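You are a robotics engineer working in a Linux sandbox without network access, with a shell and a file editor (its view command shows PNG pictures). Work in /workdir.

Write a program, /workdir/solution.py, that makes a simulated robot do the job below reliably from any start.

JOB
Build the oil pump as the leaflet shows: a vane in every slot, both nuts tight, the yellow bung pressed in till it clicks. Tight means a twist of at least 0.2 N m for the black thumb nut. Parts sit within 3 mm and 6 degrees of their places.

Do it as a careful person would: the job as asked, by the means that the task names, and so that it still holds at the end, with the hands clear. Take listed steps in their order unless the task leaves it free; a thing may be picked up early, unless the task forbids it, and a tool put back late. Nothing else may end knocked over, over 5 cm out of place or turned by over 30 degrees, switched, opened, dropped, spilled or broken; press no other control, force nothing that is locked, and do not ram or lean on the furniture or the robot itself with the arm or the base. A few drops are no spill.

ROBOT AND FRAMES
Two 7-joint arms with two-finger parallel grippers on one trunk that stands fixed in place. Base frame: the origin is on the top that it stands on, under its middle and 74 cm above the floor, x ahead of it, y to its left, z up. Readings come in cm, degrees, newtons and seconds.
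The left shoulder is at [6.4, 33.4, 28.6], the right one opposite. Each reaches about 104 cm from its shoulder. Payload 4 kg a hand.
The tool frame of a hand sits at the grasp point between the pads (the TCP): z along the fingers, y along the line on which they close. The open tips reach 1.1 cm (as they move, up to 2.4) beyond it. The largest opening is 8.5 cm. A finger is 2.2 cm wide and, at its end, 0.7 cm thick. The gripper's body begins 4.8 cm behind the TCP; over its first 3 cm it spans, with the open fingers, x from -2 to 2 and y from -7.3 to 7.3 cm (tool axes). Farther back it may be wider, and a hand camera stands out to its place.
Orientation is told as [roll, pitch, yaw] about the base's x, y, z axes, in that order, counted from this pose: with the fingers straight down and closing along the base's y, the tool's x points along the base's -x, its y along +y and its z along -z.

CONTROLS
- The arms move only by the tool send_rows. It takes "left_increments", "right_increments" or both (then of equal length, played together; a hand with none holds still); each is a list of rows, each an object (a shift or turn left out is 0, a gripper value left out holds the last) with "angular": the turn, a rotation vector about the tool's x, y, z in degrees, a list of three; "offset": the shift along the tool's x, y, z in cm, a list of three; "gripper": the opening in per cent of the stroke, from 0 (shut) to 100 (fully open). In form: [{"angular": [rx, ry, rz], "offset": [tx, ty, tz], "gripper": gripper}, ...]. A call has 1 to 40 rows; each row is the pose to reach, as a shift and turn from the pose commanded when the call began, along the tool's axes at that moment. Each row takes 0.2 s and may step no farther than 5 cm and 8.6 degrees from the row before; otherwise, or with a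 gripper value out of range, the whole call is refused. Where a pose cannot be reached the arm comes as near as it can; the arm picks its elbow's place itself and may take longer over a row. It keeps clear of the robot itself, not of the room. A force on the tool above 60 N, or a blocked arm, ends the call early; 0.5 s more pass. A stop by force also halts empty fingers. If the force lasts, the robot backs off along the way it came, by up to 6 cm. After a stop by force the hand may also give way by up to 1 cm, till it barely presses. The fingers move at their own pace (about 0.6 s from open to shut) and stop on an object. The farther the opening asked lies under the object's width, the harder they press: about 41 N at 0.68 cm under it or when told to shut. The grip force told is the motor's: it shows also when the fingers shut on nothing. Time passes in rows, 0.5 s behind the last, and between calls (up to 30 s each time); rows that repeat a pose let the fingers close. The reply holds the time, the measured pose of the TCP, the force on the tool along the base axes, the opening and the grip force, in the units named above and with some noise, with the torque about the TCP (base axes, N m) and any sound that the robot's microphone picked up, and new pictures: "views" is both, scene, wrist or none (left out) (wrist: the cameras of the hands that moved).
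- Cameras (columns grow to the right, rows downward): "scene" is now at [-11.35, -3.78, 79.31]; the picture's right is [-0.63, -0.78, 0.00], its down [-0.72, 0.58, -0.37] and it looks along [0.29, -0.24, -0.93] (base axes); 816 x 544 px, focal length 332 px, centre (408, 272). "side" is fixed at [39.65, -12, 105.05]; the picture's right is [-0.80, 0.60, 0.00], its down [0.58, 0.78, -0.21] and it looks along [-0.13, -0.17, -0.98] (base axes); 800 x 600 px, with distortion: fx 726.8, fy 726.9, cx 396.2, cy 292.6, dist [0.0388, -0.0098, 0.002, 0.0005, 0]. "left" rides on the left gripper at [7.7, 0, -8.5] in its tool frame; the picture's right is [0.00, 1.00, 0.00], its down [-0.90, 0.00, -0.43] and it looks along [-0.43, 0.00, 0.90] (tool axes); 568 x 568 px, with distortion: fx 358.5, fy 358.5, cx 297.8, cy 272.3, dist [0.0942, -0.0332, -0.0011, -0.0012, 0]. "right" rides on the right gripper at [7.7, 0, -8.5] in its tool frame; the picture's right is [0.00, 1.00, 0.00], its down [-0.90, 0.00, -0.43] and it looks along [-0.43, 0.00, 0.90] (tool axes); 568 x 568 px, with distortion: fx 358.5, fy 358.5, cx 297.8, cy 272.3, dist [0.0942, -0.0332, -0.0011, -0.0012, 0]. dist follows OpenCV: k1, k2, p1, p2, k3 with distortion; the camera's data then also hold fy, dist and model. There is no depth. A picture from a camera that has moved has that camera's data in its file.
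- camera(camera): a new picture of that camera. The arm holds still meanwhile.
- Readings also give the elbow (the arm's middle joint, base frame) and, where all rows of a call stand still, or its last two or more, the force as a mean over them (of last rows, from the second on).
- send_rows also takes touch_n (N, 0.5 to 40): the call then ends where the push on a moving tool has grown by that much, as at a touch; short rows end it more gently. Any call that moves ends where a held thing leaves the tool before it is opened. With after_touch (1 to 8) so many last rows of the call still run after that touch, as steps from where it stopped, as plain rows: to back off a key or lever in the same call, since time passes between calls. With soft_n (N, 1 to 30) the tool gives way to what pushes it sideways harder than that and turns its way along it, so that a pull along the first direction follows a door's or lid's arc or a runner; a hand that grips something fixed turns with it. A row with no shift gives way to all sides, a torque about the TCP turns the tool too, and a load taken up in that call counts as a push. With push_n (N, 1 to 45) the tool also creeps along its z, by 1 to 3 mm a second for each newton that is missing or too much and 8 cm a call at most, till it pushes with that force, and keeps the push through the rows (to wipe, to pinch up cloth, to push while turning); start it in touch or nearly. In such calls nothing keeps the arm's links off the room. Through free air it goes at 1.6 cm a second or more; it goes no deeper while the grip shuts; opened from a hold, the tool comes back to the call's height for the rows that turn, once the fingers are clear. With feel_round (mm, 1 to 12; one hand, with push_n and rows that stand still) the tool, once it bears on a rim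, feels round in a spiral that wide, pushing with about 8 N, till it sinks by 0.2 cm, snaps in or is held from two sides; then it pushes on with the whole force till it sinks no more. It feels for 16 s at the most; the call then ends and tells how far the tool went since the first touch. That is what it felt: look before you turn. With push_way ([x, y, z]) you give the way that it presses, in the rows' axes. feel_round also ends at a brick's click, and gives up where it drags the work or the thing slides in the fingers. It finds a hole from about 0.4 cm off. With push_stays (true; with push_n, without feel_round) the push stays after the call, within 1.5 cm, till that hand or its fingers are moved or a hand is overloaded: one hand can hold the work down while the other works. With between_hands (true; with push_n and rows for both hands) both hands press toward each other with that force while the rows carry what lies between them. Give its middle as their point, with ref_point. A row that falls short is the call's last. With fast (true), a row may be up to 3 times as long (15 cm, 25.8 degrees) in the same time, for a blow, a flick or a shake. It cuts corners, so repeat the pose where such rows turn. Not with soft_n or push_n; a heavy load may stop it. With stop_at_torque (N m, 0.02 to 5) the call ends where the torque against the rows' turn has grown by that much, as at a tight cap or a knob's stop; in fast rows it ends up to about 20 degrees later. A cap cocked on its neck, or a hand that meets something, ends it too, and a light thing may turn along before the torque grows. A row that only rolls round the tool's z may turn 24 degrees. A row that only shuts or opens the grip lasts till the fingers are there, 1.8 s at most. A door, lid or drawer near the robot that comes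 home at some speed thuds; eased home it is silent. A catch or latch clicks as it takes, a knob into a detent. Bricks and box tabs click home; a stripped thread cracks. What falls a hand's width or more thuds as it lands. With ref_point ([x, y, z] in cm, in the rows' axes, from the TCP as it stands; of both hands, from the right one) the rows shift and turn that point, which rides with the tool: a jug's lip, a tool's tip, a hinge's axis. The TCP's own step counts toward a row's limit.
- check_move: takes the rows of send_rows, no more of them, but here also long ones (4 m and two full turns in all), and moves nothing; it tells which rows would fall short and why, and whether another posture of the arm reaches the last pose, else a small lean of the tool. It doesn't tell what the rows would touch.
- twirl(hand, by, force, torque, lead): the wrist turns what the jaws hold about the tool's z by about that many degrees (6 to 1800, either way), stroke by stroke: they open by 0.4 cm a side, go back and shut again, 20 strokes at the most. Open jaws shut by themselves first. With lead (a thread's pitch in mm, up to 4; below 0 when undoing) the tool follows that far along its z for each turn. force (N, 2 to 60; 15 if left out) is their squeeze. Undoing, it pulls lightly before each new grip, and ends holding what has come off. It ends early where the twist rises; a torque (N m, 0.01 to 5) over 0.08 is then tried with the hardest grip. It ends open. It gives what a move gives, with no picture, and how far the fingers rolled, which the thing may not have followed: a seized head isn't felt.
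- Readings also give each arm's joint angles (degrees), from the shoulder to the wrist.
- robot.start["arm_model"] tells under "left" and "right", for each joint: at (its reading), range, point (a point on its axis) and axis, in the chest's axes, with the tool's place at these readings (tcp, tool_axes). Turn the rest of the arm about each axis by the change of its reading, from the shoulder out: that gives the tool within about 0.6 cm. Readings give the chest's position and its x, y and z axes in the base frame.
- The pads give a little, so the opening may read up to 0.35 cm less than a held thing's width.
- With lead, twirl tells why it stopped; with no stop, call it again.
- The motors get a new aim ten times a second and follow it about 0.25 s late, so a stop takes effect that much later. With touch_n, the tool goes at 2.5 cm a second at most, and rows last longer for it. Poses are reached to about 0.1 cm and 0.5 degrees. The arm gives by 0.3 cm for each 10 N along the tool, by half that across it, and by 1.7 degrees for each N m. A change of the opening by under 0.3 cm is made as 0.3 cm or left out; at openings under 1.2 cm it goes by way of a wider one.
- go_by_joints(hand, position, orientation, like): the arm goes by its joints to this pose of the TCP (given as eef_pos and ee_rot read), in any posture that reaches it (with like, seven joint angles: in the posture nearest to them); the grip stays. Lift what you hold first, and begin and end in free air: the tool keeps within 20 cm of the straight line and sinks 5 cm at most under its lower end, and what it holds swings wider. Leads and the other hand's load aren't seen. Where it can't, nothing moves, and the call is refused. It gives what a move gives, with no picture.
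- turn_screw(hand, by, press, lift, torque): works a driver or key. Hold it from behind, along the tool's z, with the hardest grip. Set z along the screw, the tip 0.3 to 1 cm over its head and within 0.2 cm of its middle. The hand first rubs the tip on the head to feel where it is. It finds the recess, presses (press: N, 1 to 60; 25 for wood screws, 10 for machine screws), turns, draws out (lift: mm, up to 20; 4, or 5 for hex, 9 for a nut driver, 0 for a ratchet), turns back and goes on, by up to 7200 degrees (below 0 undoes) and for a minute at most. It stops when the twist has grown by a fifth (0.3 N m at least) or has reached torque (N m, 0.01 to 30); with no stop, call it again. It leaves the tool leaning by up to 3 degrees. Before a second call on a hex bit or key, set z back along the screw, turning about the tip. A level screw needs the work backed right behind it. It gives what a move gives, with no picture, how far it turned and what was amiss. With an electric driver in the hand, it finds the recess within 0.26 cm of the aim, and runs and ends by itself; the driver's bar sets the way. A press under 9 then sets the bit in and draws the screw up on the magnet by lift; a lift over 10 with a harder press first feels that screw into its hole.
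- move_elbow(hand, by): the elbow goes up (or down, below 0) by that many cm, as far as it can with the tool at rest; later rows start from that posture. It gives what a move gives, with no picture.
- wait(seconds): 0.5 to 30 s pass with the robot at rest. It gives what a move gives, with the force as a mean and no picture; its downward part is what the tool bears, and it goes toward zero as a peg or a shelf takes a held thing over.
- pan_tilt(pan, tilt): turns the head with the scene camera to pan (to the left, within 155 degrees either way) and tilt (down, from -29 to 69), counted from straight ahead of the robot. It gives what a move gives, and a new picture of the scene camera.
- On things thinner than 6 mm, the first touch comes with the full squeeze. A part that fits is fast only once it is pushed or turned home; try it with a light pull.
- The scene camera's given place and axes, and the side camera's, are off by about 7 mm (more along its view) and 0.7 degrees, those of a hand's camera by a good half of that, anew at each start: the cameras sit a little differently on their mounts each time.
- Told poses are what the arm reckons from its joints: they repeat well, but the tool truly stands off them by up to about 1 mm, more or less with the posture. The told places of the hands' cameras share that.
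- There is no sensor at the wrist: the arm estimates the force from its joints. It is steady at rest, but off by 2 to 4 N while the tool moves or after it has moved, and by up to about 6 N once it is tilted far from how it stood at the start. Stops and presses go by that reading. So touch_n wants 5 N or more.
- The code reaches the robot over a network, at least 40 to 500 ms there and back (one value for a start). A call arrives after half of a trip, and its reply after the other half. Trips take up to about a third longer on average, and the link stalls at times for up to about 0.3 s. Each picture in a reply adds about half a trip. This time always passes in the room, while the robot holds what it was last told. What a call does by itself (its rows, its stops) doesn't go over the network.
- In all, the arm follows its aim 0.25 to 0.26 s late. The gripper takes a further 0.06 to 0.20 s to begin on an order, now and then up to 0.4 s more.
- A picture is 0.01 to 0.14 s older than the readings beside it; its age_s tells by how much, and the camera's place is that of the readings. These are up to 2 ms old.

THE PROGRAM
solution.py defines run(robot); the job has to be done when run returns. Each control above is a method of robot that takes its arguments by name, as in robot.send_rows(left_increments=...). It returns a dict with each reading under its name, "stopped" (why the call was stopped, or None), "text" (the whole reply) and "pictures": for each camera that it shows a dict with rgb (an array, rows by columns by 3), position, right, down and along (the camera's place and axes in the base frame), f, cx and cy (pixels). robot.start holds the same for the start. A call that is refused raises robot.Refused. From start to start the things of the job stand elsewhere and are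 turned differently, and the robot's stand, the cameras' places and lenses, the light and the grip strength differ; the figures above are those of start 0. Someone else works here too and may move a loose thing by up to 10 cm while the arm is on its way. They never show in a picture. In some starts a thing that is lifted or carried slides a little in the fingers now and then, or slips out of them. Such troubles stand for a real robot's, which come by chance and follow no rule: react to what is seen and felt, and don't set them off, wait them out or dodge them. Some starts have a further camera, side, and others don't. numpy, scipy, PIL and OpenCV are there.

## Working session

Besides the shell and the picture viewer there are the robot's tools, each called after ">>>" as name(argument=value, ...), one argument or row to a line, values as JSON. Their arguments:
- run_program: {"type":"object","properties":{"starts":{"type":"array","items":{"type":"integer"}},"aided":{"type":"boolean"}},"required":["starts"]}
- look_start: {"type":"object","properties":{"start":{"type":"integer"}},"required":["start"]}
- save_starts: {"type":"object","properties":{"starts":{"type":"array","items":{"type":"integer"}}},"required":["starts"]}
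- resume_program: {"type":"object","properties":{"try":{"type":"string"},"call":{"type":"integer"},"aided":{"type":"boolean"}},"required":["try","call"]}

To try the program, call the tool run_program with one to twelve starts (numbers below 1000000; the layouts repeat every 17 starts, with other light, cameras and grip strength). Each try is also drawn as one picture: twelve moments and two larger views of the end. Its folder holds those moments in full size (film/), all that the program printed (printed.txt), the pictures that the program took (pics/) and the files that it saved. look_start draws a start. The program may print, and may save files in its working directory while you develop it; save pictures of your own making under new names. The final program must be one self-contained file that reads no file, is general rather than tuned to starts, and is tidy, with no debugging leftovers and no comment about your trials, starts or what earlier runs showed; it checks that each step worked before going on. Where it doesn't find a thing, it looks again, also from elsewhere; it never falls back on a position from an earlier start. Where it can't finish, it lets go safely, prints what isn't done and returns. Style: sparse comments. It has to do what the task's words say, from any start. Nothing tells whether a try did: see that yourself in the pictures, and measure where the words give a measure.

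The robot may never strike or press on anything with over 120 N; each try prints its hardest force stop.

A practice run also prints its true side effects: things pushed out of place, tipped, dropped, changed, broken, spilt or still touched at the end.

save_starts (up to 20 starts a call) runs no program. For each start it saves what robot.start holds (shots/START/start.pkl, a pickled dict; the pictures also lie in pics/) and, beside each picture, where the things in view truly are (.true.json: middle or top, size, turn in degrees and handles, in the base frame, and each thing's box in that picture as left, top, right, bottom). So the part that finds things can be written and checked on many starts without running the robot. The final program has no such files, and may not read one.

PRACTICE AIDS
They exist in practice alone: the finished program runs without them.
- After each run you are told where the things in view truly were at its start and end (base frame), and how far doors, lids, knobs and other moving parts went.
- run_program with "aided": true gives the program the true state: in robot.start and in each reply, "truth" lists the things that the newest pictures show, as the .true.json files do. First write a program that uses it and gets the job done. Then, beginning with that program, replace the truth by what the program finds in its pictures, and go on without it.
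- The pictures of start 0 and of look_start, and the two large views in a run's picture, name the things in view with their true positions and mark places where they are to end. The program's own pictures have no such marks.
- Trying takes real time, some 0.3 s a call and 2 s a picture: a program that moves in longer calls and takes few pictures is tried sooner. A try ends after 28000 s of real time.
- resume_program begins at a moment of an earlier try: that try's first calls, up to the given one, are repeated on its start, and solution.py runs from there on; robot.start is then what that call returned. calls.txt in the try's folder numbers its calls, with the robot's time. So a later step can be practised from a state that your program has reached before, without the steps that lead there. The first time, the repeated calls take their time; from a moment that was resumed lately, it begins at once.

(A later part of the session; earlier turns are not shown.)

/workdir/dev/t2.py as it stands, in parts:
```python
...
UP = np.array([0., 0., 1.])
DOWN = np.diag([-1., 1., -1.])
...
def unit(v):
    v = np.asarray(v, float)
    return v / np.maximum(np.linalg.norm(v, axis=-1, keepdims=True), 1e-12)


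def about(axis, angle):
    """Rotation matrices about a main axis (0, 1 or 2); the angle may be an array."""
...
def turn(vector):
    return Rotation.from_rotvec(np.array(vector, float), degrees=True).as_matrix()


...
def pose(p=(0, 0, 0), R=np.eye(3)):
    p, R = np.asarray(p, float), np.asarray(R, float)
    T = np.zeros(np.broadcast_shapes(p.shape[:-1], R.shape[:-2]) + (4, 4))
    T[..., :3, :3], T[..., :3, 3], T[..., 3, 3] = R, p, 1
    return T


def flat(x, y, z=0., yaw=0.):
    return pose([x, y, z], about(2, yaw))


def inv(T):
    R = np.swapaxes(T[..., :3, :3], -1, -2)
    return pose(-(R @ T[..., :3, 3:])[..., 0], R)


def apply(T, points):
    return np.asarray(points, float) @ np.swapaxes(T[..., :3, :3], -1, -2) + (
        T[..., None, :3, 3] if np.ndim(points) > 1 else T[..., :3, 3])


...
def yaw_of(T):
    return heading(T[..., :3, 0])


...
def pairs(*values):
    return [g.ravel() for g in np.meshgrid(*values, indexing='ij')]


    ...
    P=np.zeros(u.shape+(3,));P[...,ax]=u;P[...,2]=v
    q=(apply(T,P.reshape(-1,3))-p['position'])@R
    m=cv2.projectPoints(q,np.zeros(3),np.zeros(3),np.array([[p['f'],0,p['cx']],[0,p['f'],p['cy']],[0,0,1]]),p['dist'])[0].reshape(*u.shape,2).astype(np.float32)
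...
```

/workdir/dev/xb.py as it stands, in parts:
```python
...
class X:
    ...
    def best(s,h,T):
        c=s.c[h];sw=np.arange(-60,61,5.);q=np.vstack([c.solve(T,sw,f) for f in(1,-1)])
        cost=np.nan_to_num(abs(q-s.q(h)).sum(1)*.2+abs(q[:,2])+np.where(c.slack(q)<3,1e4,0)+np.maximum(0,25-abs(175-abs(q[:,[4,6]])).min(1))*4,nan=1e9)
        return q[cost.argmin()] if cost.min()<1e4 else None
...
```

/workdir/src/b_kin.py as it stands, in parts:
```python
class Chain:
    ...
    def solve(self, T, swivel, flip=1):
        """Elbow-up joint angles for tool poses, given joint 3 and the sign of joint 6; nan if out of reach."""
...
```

View /workdir/t.png

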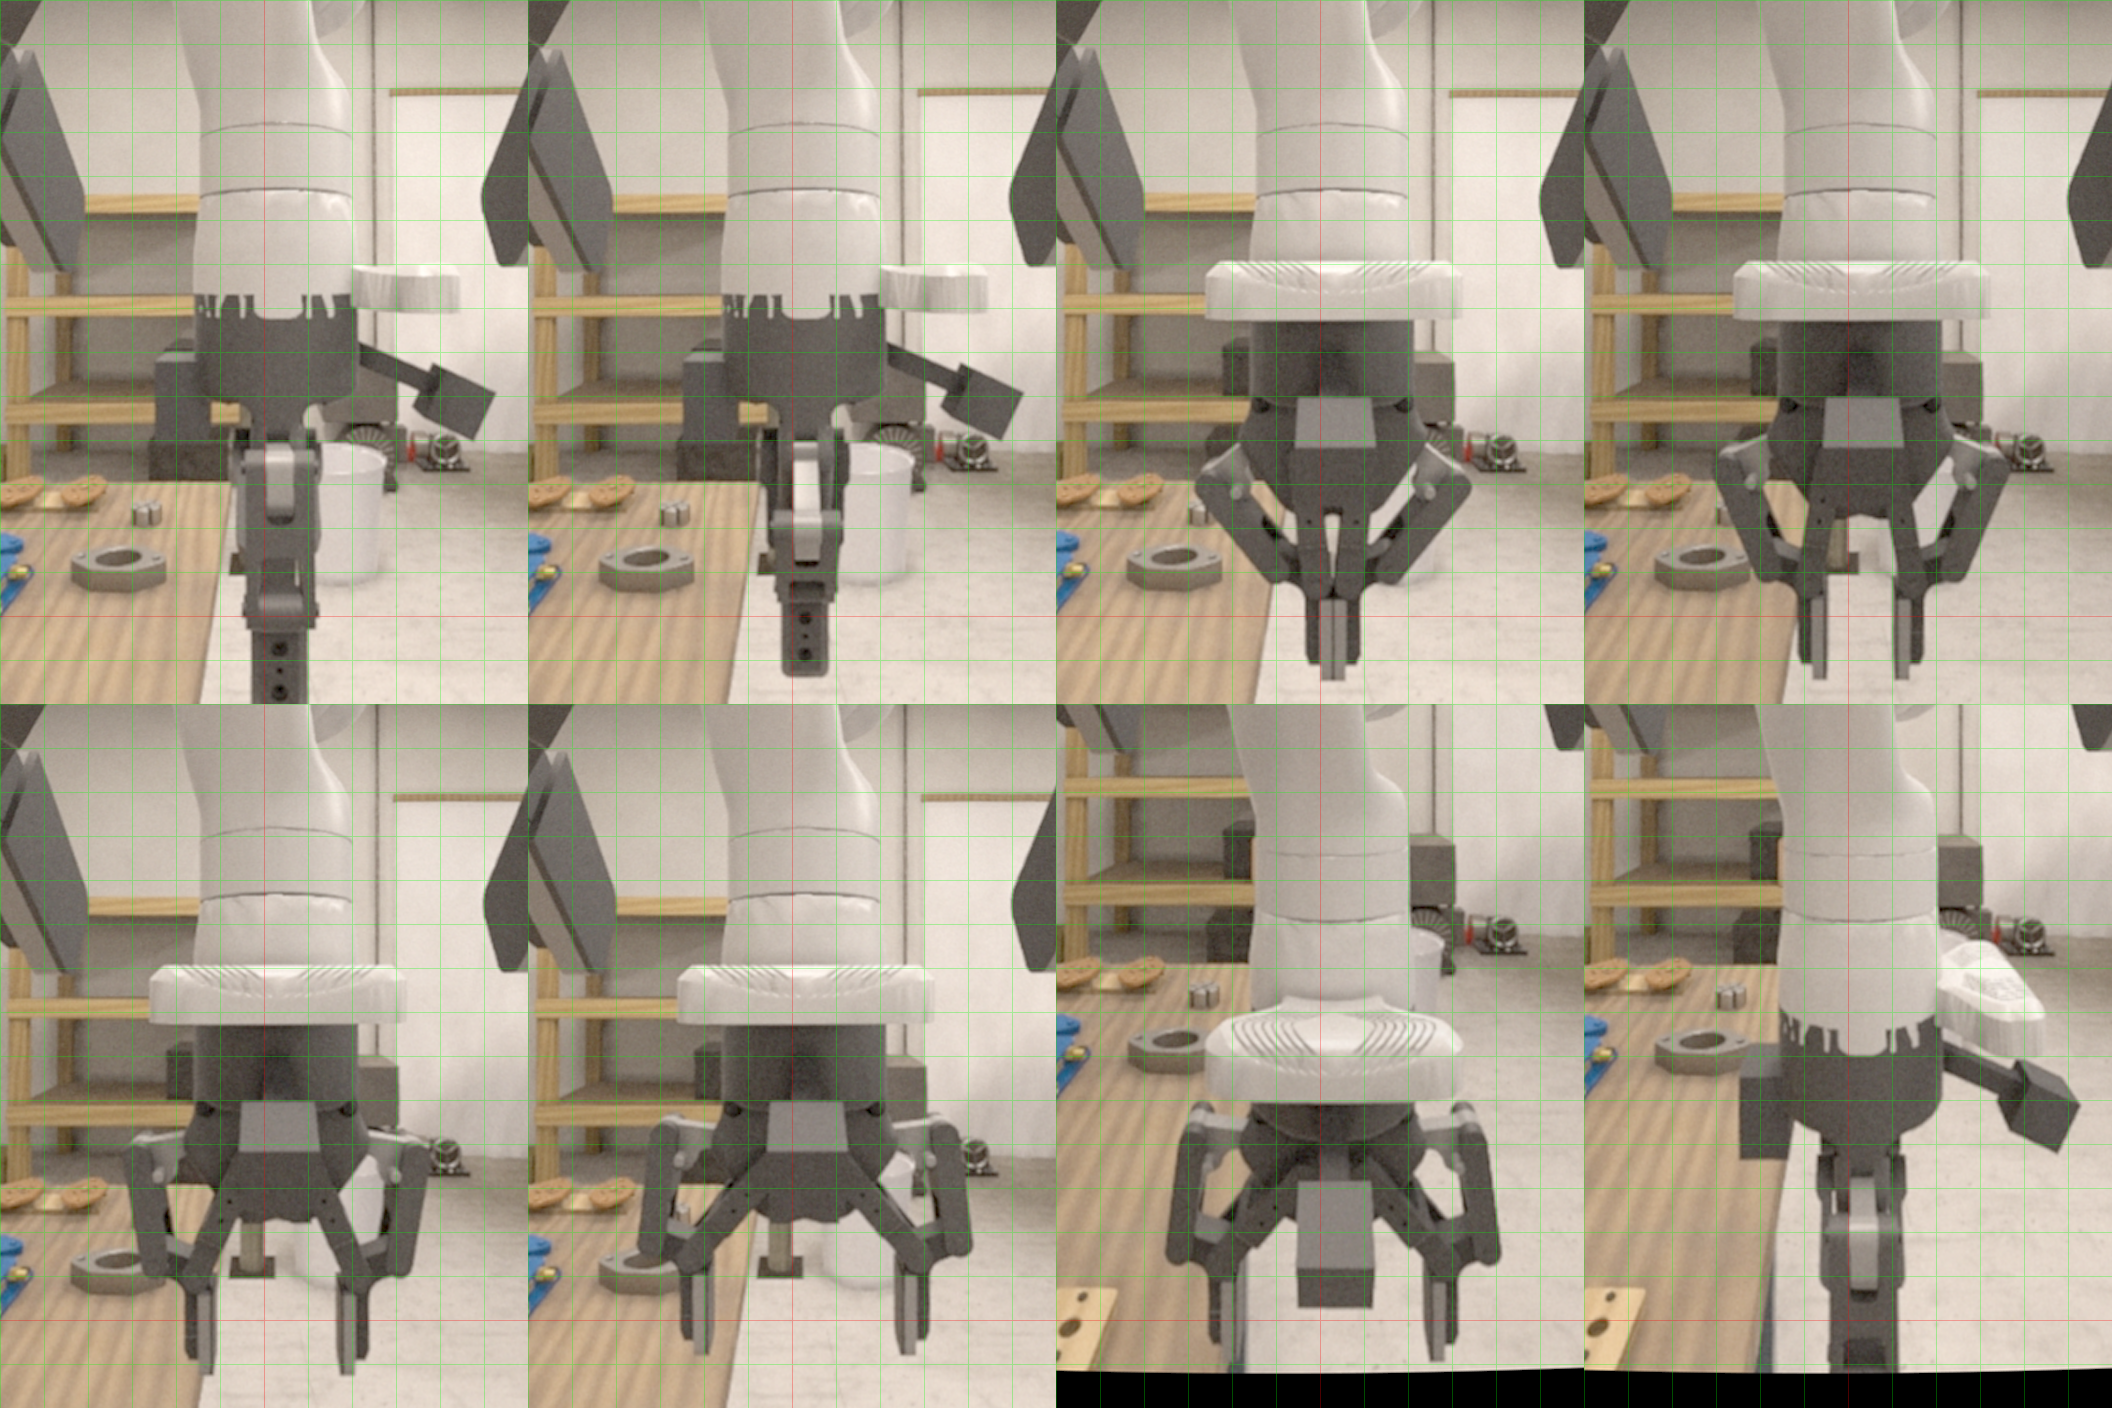

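```bash
cd /workdir; cat > src/c_shapes.py <<'E'
class Solid:
    """A convex body: its face planes, and points along its edges with the faces that meet there."""

    def __init__(self, corners, step=0.25):
        hull = spatial.ConvexHull(corners)
        self.corners = hull.points[hull.vertices]
        self.planes = np.unique(hull.equations.round(4), axis=0)
        self.centre = (self.corners.min(0) + self.corners.max(0)) / 2
        self.radius = np.linalg.norm(self.corners - self.centre, axis=1).max()
        edges = []
        for i, k in zip(*np.nonzero(hull.neighbors > np.arange(len(hull.neighbors))[:, None])):
            n1, n2 = hull.equations[i, :3], hull.equations[hull.neighbors[i, k], :3]
            if n1 @ n2 < 0.9995:
                edges.append(edge(*hull.points[np.delete(hull.simplices[i], k)], n1, n2, step))
        self.edges = np.vstack(edges)

    def distance(self, points):
        return (points @ self.planes[:, :3].T + self.planes[:, 3]).max(-1)

    def hides(self, eye, points):
        start = self.planes[:, :3] @ eye + self.planes[:, 3] + 0.01
        rate = (points - eye) @ self.planes[:, :3].T
        t = -start / np.where(abs(rate) < 1e-9, 1e-9, rate)
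        enter, leave = np.where(rate < 0, t, 0).max(1), np.where(rate >= 0, t, 1).min(1)
        return (np.minimum(leave, 1) - enter) * np.linalg.norm(points - eye, axis=1) > 0.02


def edge(a, b, n1, n2, step=0.25):
    """Rows of point, direction, two face normals, length and whether the edge shows as a crease."""
    length = np.linalg.norm(b - a)
    n = max(1, round(length / step))
    crease = n1 is n2 or n1 @ n2 < 0.3 or (n1 @ n2 < 0.9 and max(abs(n1[2]), abs(n2[2])) > 0.99)
    rest = np.concatenate([(b - a) / length, n1, n2, [length / n, crease]])
    return np.hstack([a + np.outer((np.arange(n) + 0.5) / n, b - a), np.tile(rest, (n, 1))])


def mark(outline, z, face=1, closed=True):
    points, normal = np.c_[outline, np.full(len(outline), z)], UP * face
    ends = zip(points, np.roll(points, -1, 0)) if closed else zip(points, points[1:])
    return np.vstack([edge(a, b, normal, normal) for a, b in ends])


def circle(r, centre=(0, 0), n=24, start=0., end=360.):
    a = np.radians(np.linspace(start, end, n, endpoint=end - start < 360))
    return np.c_[np.cos(a), np.sin(a)] * r + centre


def rounded(length, width, r, centre=(0, 0)):
    signs = (1, 1), (-1, 1), (-1, -1), (1, -1)
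    return np.vstack([circle(r, (sx * (length / 2 - r), sy * (width / 2 - r)), 5, 90 * i, 90 * i + 90)
                      for i, (sx, sy) in enumerate(signs)]) + centre


def spun(points, angle):
    return points @ about(2, angle)[:2, :2].T


def prism(outline, low, high, bevel=0., step=0.25):
    side = unit(np.roll(outline, -1, 0) - outline) @ [[0, -1], [1, 0]]
    out = side + np.roll(side, 1, 0)
    inset = outline - bevel * out / (out * side).sum(1, keepdims=True)
    rings = (outline, low), (outline, high - bevel), (inset, high)
    return Solid(np.vstack([np.c_[xy, np.full(len(xy), z)] for xy, z in rings]), step)


def box(low, high, T=np.eye(4), step=0.25):
    return Solid(apply(T, list(itertools.product(*zip(low, high)))), step)


def rod(a, b, r, step=2.):
    along = unit(np.subtract(b, a))
    u = unit(np.cross(along, [0.3, 0.9, 0.1]))
    rim = circle(r, n=16) @ [u, np.cross(along, u)]
    return Solid(np.vstack([rim + a, rim + b]), step)


class Shape:
    """A thing's solids, the marks on its faces, and spots that show its colour."""

    def __init__(self, solids, marks=(), spots=()):
        self.solids, self.spots = solids, np.array(spots, float).reshape(-1, 3)
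        self.edges = np.vstack([s.edges for s in solids] + list(marks))
        self.corners = np.vstack([s.corners for s in solids])
        self.low, self.high = self.corners.min(0), self.corners.max(0)
        self.centre = (self.low + self.high) / 2
        self.radius = np.linalg.norm(self.corners - self.centre, axis=1).max()
        points = np.vstack([self.corners, self.edges[:, :3]])
        self.cloud = points[np.unique((points / 0.3).round(), axis=0, return_index=True)[1]]


STUD = 4.0
DECK = 2.6
STUD_TOP = 8.35
SHAFT_TOP = 6.65
PIN_TOP = 1.9
RACK_FLOOR = 0.6
RACK_TOP = 1.4
RACK_PITCH = 4.2
SLOT = 1.47
THREAD = 0.125
D = dict(bl=14., bw=8.6, br=0.9, bz=0.6, bb=0.1, tl=11., tw=6.8, tr=1., tz=2.6, tb=0.1, sr=0.4, st=8.35, sb=0.12, ht=6.65, hr=0.48, hb=0.17,
         hx=6.2, hy=3.42, hh=0.58, hz=1.1, fx=2.15, fw=2.7, fr=1.1, pb=0.05, ph=0.55, pc=0.72, ki=1.3, ko=1.72, ka=23., kb=62.,
         rb=0.05, ra=2.5, rw=2.2, rh=0.52, ct=1.2, cb=0.1, cr=1.43, ch=0.55, cc=0.66, rr=2.05, sw=0.29, si=0.85, rx=0.62,
         vl=0.55, vt=0.24, vh=2.3, vb=0.03, nr=1.28, nh=1.5, nb=0.05, ni=0.42, gr=1., gs=0.55, gz=1., gb=0.1, kl=12.6, kw=3.6, kz=1.4, kx=5.65, kh=0.3)


def flange():
    tip = circle(D['fr'], (STUD, 0), 9, -56, 56)
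    half = np.vstack([[[D['fx'], -D['fw']]], tip, [[D['fx'], D['fw']]]])
    return np.vstack([half, -half])


def on_faces(outlines, height):
    return [mark(o, z, face) for o in outlines for z, face in ((height, 1), (0, -1))]


def make_shapes():
    d = type('D', (), D)
    both = -1, 1
    cheeks = [(sx * x, sy * y) for x, y in ((2.9, 0.9), (2.3, 1.9), (3.2, 1.3)) for sx in both for sy in both]
    kidney = np.vstack([circle(d.ko, n=6, start=d.ka, end=d.kb), circle(d.ki, n=6, start=d.kb, end=d.ka)])
    kidneys = [mark(arc * (sx, sy), 0.6, closed=False) for arc in (kidney[:6], kidney[6:]) for sx in both for sy in both]
    edge_angle = np.degrees(np.arcsin(d.sw / d.rr))
    lobe = np.vstack([[[d.si, d.sw]], circle(d.rr, n=7, start=edge_angle, end=60 - edge_angle),
                      spun(np.array([[d.si, -d.sw]]), 60)])
    slot_end = np.array([[d.si, -d.sw], [d.si, d.sw]])
    six = range(0, 360, 60)

    def at(points, z):
        return np.c_[points, np.full(len(points), z)]

    def eyes(r):
        return [circle(r, (s * STUD, 0), 16) for s in both]

    def bolt(r, x, y, low, high):
        return prism(circle(r, (x, y), 6), low, high)

    return {
        'body': Shape(
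            [prism(rounded(d.bl, d.bw, d.br), 0, d.bz, d.bb), prism(rounded(d.tl, d.tw, d.tr), d.bz, d.tz, d.tb),
             prism(circle(0.6, n=16), d.tz, d.tz + 0.6), prism(circle(0.577, n=6, start=30, end=390), d.tz + 0.6, d.tz + 3),
             prism(circle(d.hr, n=16), d.tz + 3, d.ht, d.hb)]
            + [prism(circle(d.sr, (s * STUD, 0), 16), d.tz, d.st, d.sb) for s in both]
            + [bolt(d.hh, sx * d.hx, sy * d.hy, d.bz, d.hz) for sx in both for sy in both],
            spots=at(np.array(cheeks) * 1.4, d.tz)),
        'unions': Shape([rod((s * 3.4, -3.4, 1.6), (s * 3.4, -5.1, 1.6), 0.6, 0.25) for s in both],
                        spots=[(s * 3.4, y, 2.22) for s in both for y in (-3.9, -4.3, -4.7)]),
        'plate': Shape([prism(flange(), 0, 0.6, d.pb)], on_faces(eyes(d.ph) + [circle(d.pc)], 0.6) + kidneys,
                       at(cheeks, 0.6)),
        'ring': Shape([prism(flange(), 0, 2.4, d.rb)], on_faces(eyes(d.rh) + [circle((d.ra, d.rw), n=48)], 2.4),
                      at(cheeks, 2.4)),
        'cover': Shape([prism(flange(), 0, d.ct, d.cb), prism(circle(d.cr), d.ct, 1.7, 0.05)],
                       on_faces(eyes(d.ch), d.ct) + [mark(circle(d.cc), 1.7)], at(cheeks, d.ct)),
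        'rotor': Shape([prism(spun(lobe, a), 0, 2.4) for a in six],
                       on_faces([circle(d.rx, n=6, start=30, end=390)], 2.4)
                       + [mark(spun(slot_end, a), 2.4, closed=False) for a in six],
                       at(circle(1.5, n=6, start=30, end=390), 2.4)),
        'vane': Shape([prism(np.array([[1, 1], [-1, 1], [-1, -1], [1, -1]]) * (d.vl, d.vt), 0, d.vh, step=0.12)],
                      spots=[(x, 0, d.vh) for x in (-0.3, 0, 0.3)]
                      + [(0, s * d.vt, z) for s in both for z in (1.2, 1.6, 2)]),
        'nut': Shape([prism(circle(d.nr, n=32), 0, d.nh, d.nb)], on_faces([circle(d.ni, n=16)], d.nh),
                     np.vstack([at(circle(0.85, n=8), d.nh), at(circle(0.85, n=8), 0), at(circle(d.nr + 0.02, n=8), 0.75)])),
        'bung': Shape([prism(circle(d.gr), d.gz, 2, d.gb), prism(circle(d.gs, n=16), 0, d.gz)],
                      spots=np.vstack([at(circle(0.5, n=6), 2), at(circle(d.gr + 0.02, n=8), 1.5), at(circle(0.3, n=3), 0)])),
        'rack': Shape([prism(rounded(d.kl, d.kw, 0.3), 0, d.kz)] + [bolt(d.kh, s * d.kx, 0, d.kz, d.kz + 0.2) for s in both],
                      spots=at([(x, y) for x in (-2.1, 2.1) for y in (-1, 0, 1)], d.kz)),
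        'block': Shape([prism(rounded(4.8, 3.6, 0.3), 0, 1.4)], [mark(circle(0.6), 1.4)],
                       at([(x, y) for x in (-1.2, 1.2) for y in (-1.1, 1.1)], 1.4)),
        'pin': Shape([prism(rounded(5, 9, 0.2), 0, 0.8), prism(circle(1., n=12), 0.8, PIN_TOP), prism(circle(0.5, n=12), PIN_TOP, 2.5)]),
    }


SHAPES = make_shapes()


def tip_reach(opening):
    """How far the finger tips reach beyond the TCP."""
    return np.sqrt(5.72 ** 2 - (opening / 2 - 0.55) ** 2) - 3.32


class Hand:
    """The gripper at one opening, as boxes in the tool frame."""
    known = {}

    def __init__(self, opening):
        y, tip = opening / 2, tip_reach(opening)
        crank = np.array([5.4 + 0.11 * opening, -6.3 - 0.27 * opening])
        boxes = []

        def link(a, b, half_x, r):
            a, b = np.array(a), np.array(b)
            R = about(0, np.degrees(np.arctan2(b[1] - a[1], b[0] - a[0])))
            boxes.append((pose([0, *(a + b) / 2], R), [half_x, np.linalg.norm(b - a) / 2 + 0.7 * r, r]))

        def block(x0, x1, y0, y1, z0, z1):
            boxes.append((pose([(x0 + x1) / 2, (y0 + y1) / 2, (z0 + z1) / 2]), [(x1 - x0) / 2, abs(y1 - y0) / 2, (z1 - z0) / 2]))

        for s in (1, -1):
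            block(-1.1, 1.1, s * y, s * (y + 0.65), tip - 3.75, tip)
        for s in (1, -1):
            block(-1.1, 1.1, s * (y + 0.5), s * (y + 1.25), tip - 4.3, tip - 0.7)
            link((s * (y + 0.7), tip - 4.45), (s * 1.3, -7.7), 1.95, 0.65)
            link((s * (y + 0.8), tip - 4.5), (s * (y + 2.6), tip - 5.1), 1.35, 0.6)
            link((s * (y + 2.55), tip - 5.1), (s * crank[0], crank[1]), 1.35, 0.65)
            link((s * crank[0], crank[1]), (s * 3, -8.4), 0.8, 0.6)
        block(-2, 2, -2.2, 2.2, -7, -4.8)
        block(-2, 2, -3.8, 3.8, -9.5, -6.5)
        block(-3.6, 3.6, -3.6, 3.6, -24, -9.3)
        block(-5.8, -3.6, -1.7, 1.7, -12.5, -8.2)
        block(3.6, 8.3, -4.7, 4.7, -16.2, -13.8)
        boxes.append((pose([8.15, 0, -9.75], about(1, -25.6)), [1.55, 1.4, 1.25]))
        self.poses, self.half = np.array([b[0] for b in boxes]), np.array([b[1] for b in boxes])
        self.solids = [box(-h, h, T, 1.) for T, h in zip(self.poses, self.half)]
        points = np.vstack([np.vstack([s.corners, s.edges[:, :3]]) for s in self.solids])
        self.cloud = points[np.unique((points / 0.5).round(), axis=0, return_index=True)[1]]
        self.pads = Shape([box(-h, h, T) for T, h in zip(self.poses[:2], self.half[:2])])
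        self.front = Shape(self.solids[:14])

    @classmethod
    def at(cls, opening):
        key = round(float(np.clip(opening, 0, 8.5)) * 20)
        if key not in cls.known:
            cls.known[key] = cls(key / 20)
        return cls.known[key]


def box_distance(poses, half, points):
    """Distance of the nearest point from each box."""
    over = abs((points - poses[:, None, :3, 3]) @ poses[:, :3, :3]) - half[:, None]
    return (np.linalg.norm(np.maximum(over, 0), axis=2) + np.minimum(over.max(2), 0)).min(1)


class Thing:
    def __init__(self, kind, T, shape=None, fixed=False):
        self.kind, self.T, self.fixed = kind, T, fixed
        self.shape = shape or SHAPES[kind]

    @property
    def centre(self):
        return apply(self.T, self.shape.centre)


E
cat > src/d_vision.py <<'E'
MOUNT = pose([7.7, 0, -8.5], about(1, -25.6) @ about(2, 90))


class Lens:
    """How a camera truly sits against its told place."""

    def __init__(self):
        self.error = np.zeros(6)

    @property
    def T(self):
        return nudge(self.error)


def nudge(six):
    return pose(six[:3], turn(six[3:]))


class View:
    def __init__(self, picture, lens=None, tool=None, opening=None):
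        self.lens, self.tool, self.opening = lens or Lens(), tool, opening
        u, _, v = np.linalg.svd(np.array([picture['right'], picture['down'], picture['along']], float).T)
        self.told = pose(picture['position'], u @ v)
        self.jitter = np.zeros(6)
        self.focal = np.array([picture['f'], picture.get('fy', picture['f'])], float)
        self.middle = np.array([picture['cx'], picture['cy']], float)
        self.dist = np.array(picture.get('dist', np.zeros(5)), float)
        self.rgb = np.ascontiguousarray(picture['rgb'][..., :3])
        self.size = np.array(self.rgb.shape[1::-1])
        self._layers = None

    @property
    def T(self):
        return self.told @ nudge(self.lens.error + self.jitter)

    @property
    def layers(self):
        """The smoothed picture and its two slopes."""
        if self._layers is None:
            image = cv2.GaussianBlur(self.rgb.astype(np.float32), (0, 0), 0.7)
            self._layers = (image, cv2.Sobel(image, -1, 1, 0) / 8, cv2.Sobel(image, -1, 0, 1) / 8)
        return self._layers

    def project(self, points):
        c = apply(inv(self.T), points)
        x, y = np.moveaxis(np.clip(c[..., :2] / np.maximum(c[..., 2:], 1e-3), -1.5, 1.5), -1, 0)
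        k1, k2, p1, p2, k3 = self.dist
        r = x * x + y * y
        s = np.minimum(r, 2)
        k = 1 + s * (k1 + s * (k2 + s * k3))
        bent = [x * k + 2 * p1 * x * y + p2 * (r + 2 * x * x), y * k + 2 * p2 * x * y + p1 * (r + 2 * y * y)]
        return np.stack(bent, -1) * self.focal + self.middle

    def inside(self, uv, margin=4):
        return ((uv > margin) & (uv < self.size - 1 - margin)).all(-1)

    def sample(self, uv, layer=0):
        maps = np.ascontiguousarray(uv, np.float32).reshape(len(uv), -1, 2)
        return cv2.remap(self.layers[layer], maps, None, cv2.INTER_LINEAR,
                         borderMode=cv2.BORDER_REPLICATE).reshape(uv.shape[:-1] + (3,))

    def hand(self):
        return [] if self.tool is None else [Thing('hand', self.tool, Hand.at(self.opening).front)]

    def sees(self, points, things):
        """Which points lie in the picture with nothing in front of them."""
        seen = self.inside(self.project(points))
        return seen & ~hidden(self.T[:3, 3], points, things, seen)

    def mask(self, things):
        """Where the picture shows none of these things."""
        free = np.ones(self.rgb.shape[:2], np.uint8)
        for thing in things:
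            for solid in thing.shape.solids:
                points = apply(thing.T, np.vstack([solid.corners, solid.edges[:, :3]]))
                points = points[apply(inv(self.T), points)[:, 2] > 0.5]
                if len(points) > 2:
                    cv2.fillConvexPoly(free, cv2.convexHull(self.project(points).astype(np.int32)), 0)
        return cv2.erode(free, np.ones((7, 7), np.uint8))


def hidden(eye, points, things, among=None):
    out = np.zeros(len(points), bool)
    index = np.arange(len(points)) if among is None else np.flatnonzero(among)
    rays = unit(points - eye)

    def passing(index, centre, radius):
        to = centre - eye
        return index[to @ to - np.maximum(rays[index] @ to, 0) ** 2 < radius ** 2]

    for thing in things:
        near = passing(index, thing.centre, thing.shape.radius)
        if len(near):
            back = inv(thing.T)
            for solid in thing.shape.solids:
                i = passing(near[~out[near]], apply(thing.T, solid.centre), solid.radius)
                if len(i):
                    out[i] = solid.hides(apply(back, eye), apply(back, points[i]))
    return out


class Trace:
    """The edges of one thing that a view can show, and where the picture has them."""

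    def __init__(self, view, thing, others=()):
        self.view, self.thing = view, thing
        e = thing.shape.edges
        to_eye = unit(apply(inv(thing.T), view.T[:3, 3]) - e[:, :3])
        a, b = (e[:, 6:9] * to_eye).sum(1), (e[:, 9:12] * to_eye).sum(1)
        outline = (a > 0) != (b > 0)
        e = e[outline | ((e[:, 13] > 0) & (np.minimum(a, b) > 0.1))]
        others = [t for t in others if t is not thing]
        points = apply(thing.T, e[:, :3])
        seen = view.sees(points, [thing] + others)
        if view.tool is not None and thing.kind != 'pads' and seen.any():
            for side in ((0.08, 0.08, 0), (-0.08, -0.08, 0), (0.08, -0.08, 0)):
                seen &= ~hidden(view.T[:3, 3], points + view.T[:3, :3] @ side, view.hand(), seen)
        self.edges = e[seen]
        self.update()
        self.share = np.minimum(self.stretch * self.edges[:, 12] / 4, 1)
        self.target, self.weight = self.uv, 0 * self.share

    def update(self):
        self.points = apply(self.thing.T, self.edges[:, :3])
        self.uv = self.view.project(self.points)
        along = self.view.project(self.points + 0.01 * self.edges[:, 3:6] @ self.thing.T[:3, :3].T) - self.uv
        self.stretch = np.linalg.norm(along, axis=1) / 0.01
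        self.normal = unit(along) @ [[0, 1], [-1, 0]]

    def strength(self, uv):
        """How clearly the picture has an edge that runs the right way at these places."""
        gx, gy = self.view.sample(uv, 1), self.view.sample(uv, 2)
        nx, ny = self.normal[:, 0, None, None], self.normal[:, 1, None, None]
        across, along = np.linalg.norm(gx * nx + gy * ny, axis=2), np.linalg.norm(gx * ny - gy * nx, axis=2)
        return np.maximum(across - 0.7 * along, 0)

    def match(self, reach):
        if not len(self.edges):
            return
        self.update()
        offsets = np.arange(-np.ceil(reach * 2) - 1, np.ceil(reach * 2) + 2) / 2
        s = self.strength(self.uv[:, None] + offsets[:, None] * self.normal[:, None])
        peak = (s[:, 1:-1] >= s[:, :-2]) & (s[:, 1:-1] > s[:, 2:])
        clear = s[:, 1:-1] ** 2 / (s[:, 1:-1] ** 2 + 36)
        rank = peak * clear * s[:, 1:-1] ** 0.3 * np.exp(-(offsets[1:-1] / reach) ** 2)
        row, i = np.arange(len(s)), rank.argmax(1)
        left, mid, right = s[row, i], s[row, i + 1], s[row, i + 2]
        offset = offsets[i + 1] + 0.25 * np.clip((left - right) / np.minimum(left - 2 * mid + right, -1e-6), -1, 1)
        self.target = self.uv + offset[:, None] * self.normal
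        self.weight = self.share * (peak * clear)[row, i]

    def misses(self):
        self.update()
        return ((self.uv - self.target) * self.normal).sum(1)

    def pull(self):
        """How each miss changes as its point moves along the base axes."""
        T = self.view.T
        c = apply(inv(T), self.points)
        g = self.normal * self.view.focal / c[:, 2:]
        return np.c_[g, -(g * c[:, :2]).sum(1) / c[:, 2]] @ T[:3, :3].T

    def agreement(self):
        self.match(2)
        return (self.weight * np.exp(-(self.misses() / 1.3) ** 2)).sum(), self.share.sum()


def levers(points, pull, T):
    """How the misses change with shifts and turns of a frame, along its own axes."""
    R = T[:3, :3]
    return np.hstack([pull @ R, np.radians(np.cross(points - T[:3, 3], pull)) @ R])


ON_TABLE = (3, 3, 0.03, 0.05, 0.05, 30)


def refine(traces, freedom, reaches=(5, 3, 2, 1.5), axes=None, prior=None):
    """Moves things, lenses and views till model and picture edges meet.

    freedom maps each of them to the spread of its three shifts and turns; things move along the given axes.
    """
    axes = np.eye(3) if axes is None else axes
    keys = list(freedom)
    slot = {key: slice(6 * i, 6 * i + 6) for i, key in enumerate(keys)}
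    stiffness = 1 / np.concatenate([np.array(freedom[k], float) for k in keys]) ** 2
    moved = np.concatenate([k.error if isinstance(k, Lens) else k.jitter if isinstance(k, View) else np.zeros(6)
                            for k in keys])
    traces = [t for t in traces if len(t.edges)]
    H = np.diag(stiffness)
    for reach in reaches:
        if reach:
            for trace in traces:
                trace.match(reach)
        for _ in range(3):
            H, g = np.diag(stiffness), stiffness * moved
            for trace in traces:
                miss, pull = trace.misses(), trace.pull()
                weight = trace.weight / (1 + (miss / (0.4 * (reach or 20))) ** 2) ** 2
                camera = -levers(trace.points, pull, trace.view.T)
                blocks = [(slot[k], J) for k, J in (
                    (trace.thing, levers(trace.points, pull, pose(trace.thing.centre, axes))),
                    (trace.view, camera), (trace.view.lens, camera)) if k in slot]
                for i, A in blocks:
                    g[i] += A.T @ (weight * miss)
                    for j, B in blocks:
                        H[i, j] += A.T @ (weight[:, None] * B)
            step = -np.linalg.solve(H, g)
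            moved += step
            for key in keys:
                d = step[slot[key]]
                if isinstance(key, Lens):
                    key.error = key.error + d
                elif isinstance(key, View):
                    key.jitter = key.jitter + d
                else:
                    frame = pose(key.centre, axes)
                    key.T = frame @ nudge(d) @ inv(frame) @ key.T
    spread = np.sqrt(np.diag(np.linalg.inv(H)))
    return {key: spread[slot[key]] for key in keys}


def agreement(traces):
    """The share of the expected edges that the pictures show."""
    found, expected = np.sum([t.agreement() for t in traces if len(t.edges)] + [(0, 2)], axis=0)
    return found / expected


def lock_on(traces, thing, moves):
    """Puts the thing at the one of many moves (poses in the base frame) that suits the pictures best."""
    score = np.zeros(len(moves))
    for trace in traces:
        if len(trace.edges):
            trace.update()
            uv = trace.view.project(apply(moves, trace.points)).swapaxes(0, 1)
            s = trace.strength(uv) * trace.view.inside(uv)
            score += trace.share @ (s / (s + 6))
    thing.T = moves[score.argmax()] @ thing.T


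def slides(centre, reach, step, turns=(0,)):
    x, y, a = pairs(*[np.arange(-reach, reach + 1e-6, step)] * 2, turns)
    return pose(np.c_[x, y, 0 * x] + centre, about(2, a)) @ pose(-centre)


def colour(views, thing, others=()):
    """The thing's typical colour in these views, or None."""
    found = []
    for view in views:
        points = apply(thing.T, thing.shape.spots)
        points = points[view.sees(points, [thing, *others, *view.hand()])]
        if len(points):
            found.append(view.sample(view.project(points)))
    return np.median(np.vstack(found), axis=0) if found else None


E
cat > dev/draw.py <<'E'
def draw(view,things,others=None,k=2,crop=None):
    im=(255*(view.rgb[...,::-1]/255.)**.8).astype(np.uint8);im=cv2.resize(im,None,fx=k,fy=k,interpolation=cv2.INTER_CUBIC)
    for t in things:
        tr=Trace(view,t,things if others is None else others)
        if not len(tr.edges):continue
        tr.match(2);m=tr.misses()
        for uv,w,s,e in zip(tr.uv,tr.weight,tr.share,m):
            p=((uv+.5)*k-.5)
            cv2.circle(im,tuple((p*16).round().astype(int).tolist()),12,(0,255,0) if w>.4*s and abs(e)<1 else (0,0,255),-1,cv2.LINE_AA,4)
    if crop is not None:
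        c=np.clip((view.project(np.array([crop[0]]))[0]*k).astype(int),crop[1],view.size*k-crop[1]);im=im[c[1]-crop[1]:c[1]+crop[1],c[0]-crop[1]:c[0]+crop[1]]
    return im
def sheet(ims,cols,out='t.png'):
    H=max(i.shape[0] for i in ims);W=max(i.shape[1] for i in ims)
    ims=[cv2.copyMakeBorder(i,0,H-i.shape[0],0,W-i.shape[1],0) for i in ims]
    while len(ims)%cols: ims.append(ims[0]*0)
    cv2.imwrite(out,np.vstack([np.hstack(ims[i:i+cols]) for i in range(0,len(ims),cols)]))
def toolof(s,h): return pose(s[h+'_eef_pos'],Rotation.from_euler('xyz',s[h+'_ee_rot'],degrees=True).as_matrix()@DOWN)
import pickle,time,glob,sys
np.set_printoptions(precision=3,suppress=True,linewidth=200)
E
cat src/[a-d]_*.py dev/draw.py > dev/t3.py; cat >> dev/t3.py <<'E'
S=pickle.load(open('runs/003_start2/shots.pkl','rb'))
lens=Lens();lens.error=np.array([.06,-.145,-.346,-.17,0,.11])
V=[View(s['pictures']['left'],lens,toolof(s,'left'),s['left_opening']) for s in S]
print(inv(V[0].tool)@V[0].told,MOUNT)
z=-.13
th=[Thing('body',flat(18.58,50.98,z,90)),Thing('plate',flat(15.1,77.5,1.9+z,90)),Thing('ring',flat(8.88,64.53,z,120)),Thing('cover',flat(2.17,46.88,z,8)),Thing('nut',flat(20.39,62.85,z)),Thing('rack',flat(24.1,25.95,z,90)),Thing('rack',flat(16.6,25.95,z,90)),Thing('bung',flat(6.95,21,z)),Thing('rotor',flat(14.3,37.2,z,172))]
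th+=[Thing('vane',flat(x,y,.6+z)) for x in(16.6,24.1) for y in (21.75,25.95,30.15)]
t0=time.time()
def traces(): return [Trace(v,t,th) for i,v in enumerate(V) for t in th if np.linalg.norm(t.centre-v.T[:3,3])<26 and (t.kind!='rotor' or i>6)]
for it in range(2):
    tr=traces();print(time.time()-t0)
    fr={t:(1,1,.3,.05,.05,10) for t in th};fr[lens]=(.5,.5,.5,.5,.5,.5);fr.update({v:(.03,.03,.03,.03,.03,.03) for v in V})
    sp=refine(tr,fr);print(time.time()-t0,lens.error,sp[lens])
for t in th:print(t.kind,t.T[:3,3],round(yaw_of(t.T),1),round(agreement([x for x in tr if x.thing is t]),2))
print(np.array([v.jitter for v in V]).std(0))
pickle.dump(([(t.kind,t.T) for t in th],lens.error,[v.jitter for v in V]),open('dev/fit3.pkl','wb'))
sheet([draw(V[i],th,k=1.7) for i in (4,6,9,16)],2)
E
python3 dev/t3.py
```

```text
[[-0.001 -0.901 -0.434  7.639]
 [ 1.    -0.002  0.001 -0.065]
 [-0.002 -0.434  0.901 -8.383]
 [ 0.     0.     0.     1.   ]] [[ 0.    -0.902 -0.432  7.7  ]
 [ 1.     0.     0.     0.   ]
 [ 0.    -0.432  0.902 -8.5  ]
 [ 0.     0.     0.     1.   ]]
0.13840246200561523
0.8184957504272461 [ 0.041 -0.077 -0.253  0.154  0.083  0.059] [0.027 0.036 0.027 0.034 0.047 0.033]
0.9499764442443848
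1.3760452270507812 [ 0.044 -0.062 -0.269  0.118  0.086  0.067] [0.027 0.036 0.027 0.034 0.047 0.033]
body [18.587 50.956  0.004] 89.9 0.48
plate [15.127 77.487  1.871] 89.8 0.66
ring [ 8.909 64.505 -0.045] 119.5 0.68
cover [ 2.185 46.935  0.027] 6.5 0.43
nut [20.37  62.857 -0.055] 0.9 0.54
rack [24.057 25.958 -0.086] 89.9 0.8
rack [16.536 25.967 -0.113] 90.0 0.81
bung [ 6.95 21.   -0.13] 0.0 0.0
rotor [14.256 37.173 -0.142] 171.5 0.63
vane [16.563 21.758  0.532] -0.4 0.73
vane [16.564 25.968  0.542] -0.7 0.64
vane [16.563 30.173  0.53 ] 0.1 0.69
vane [24.044 21.73   0.478] -0.4 0.69
vane [24.092 25.947  0.544] -0.4 0.49
vane [24.066 30.161  0.49 ] 0.4 0.75
[0.009 0.015 0.011 0.004 0.005 0.004]
```

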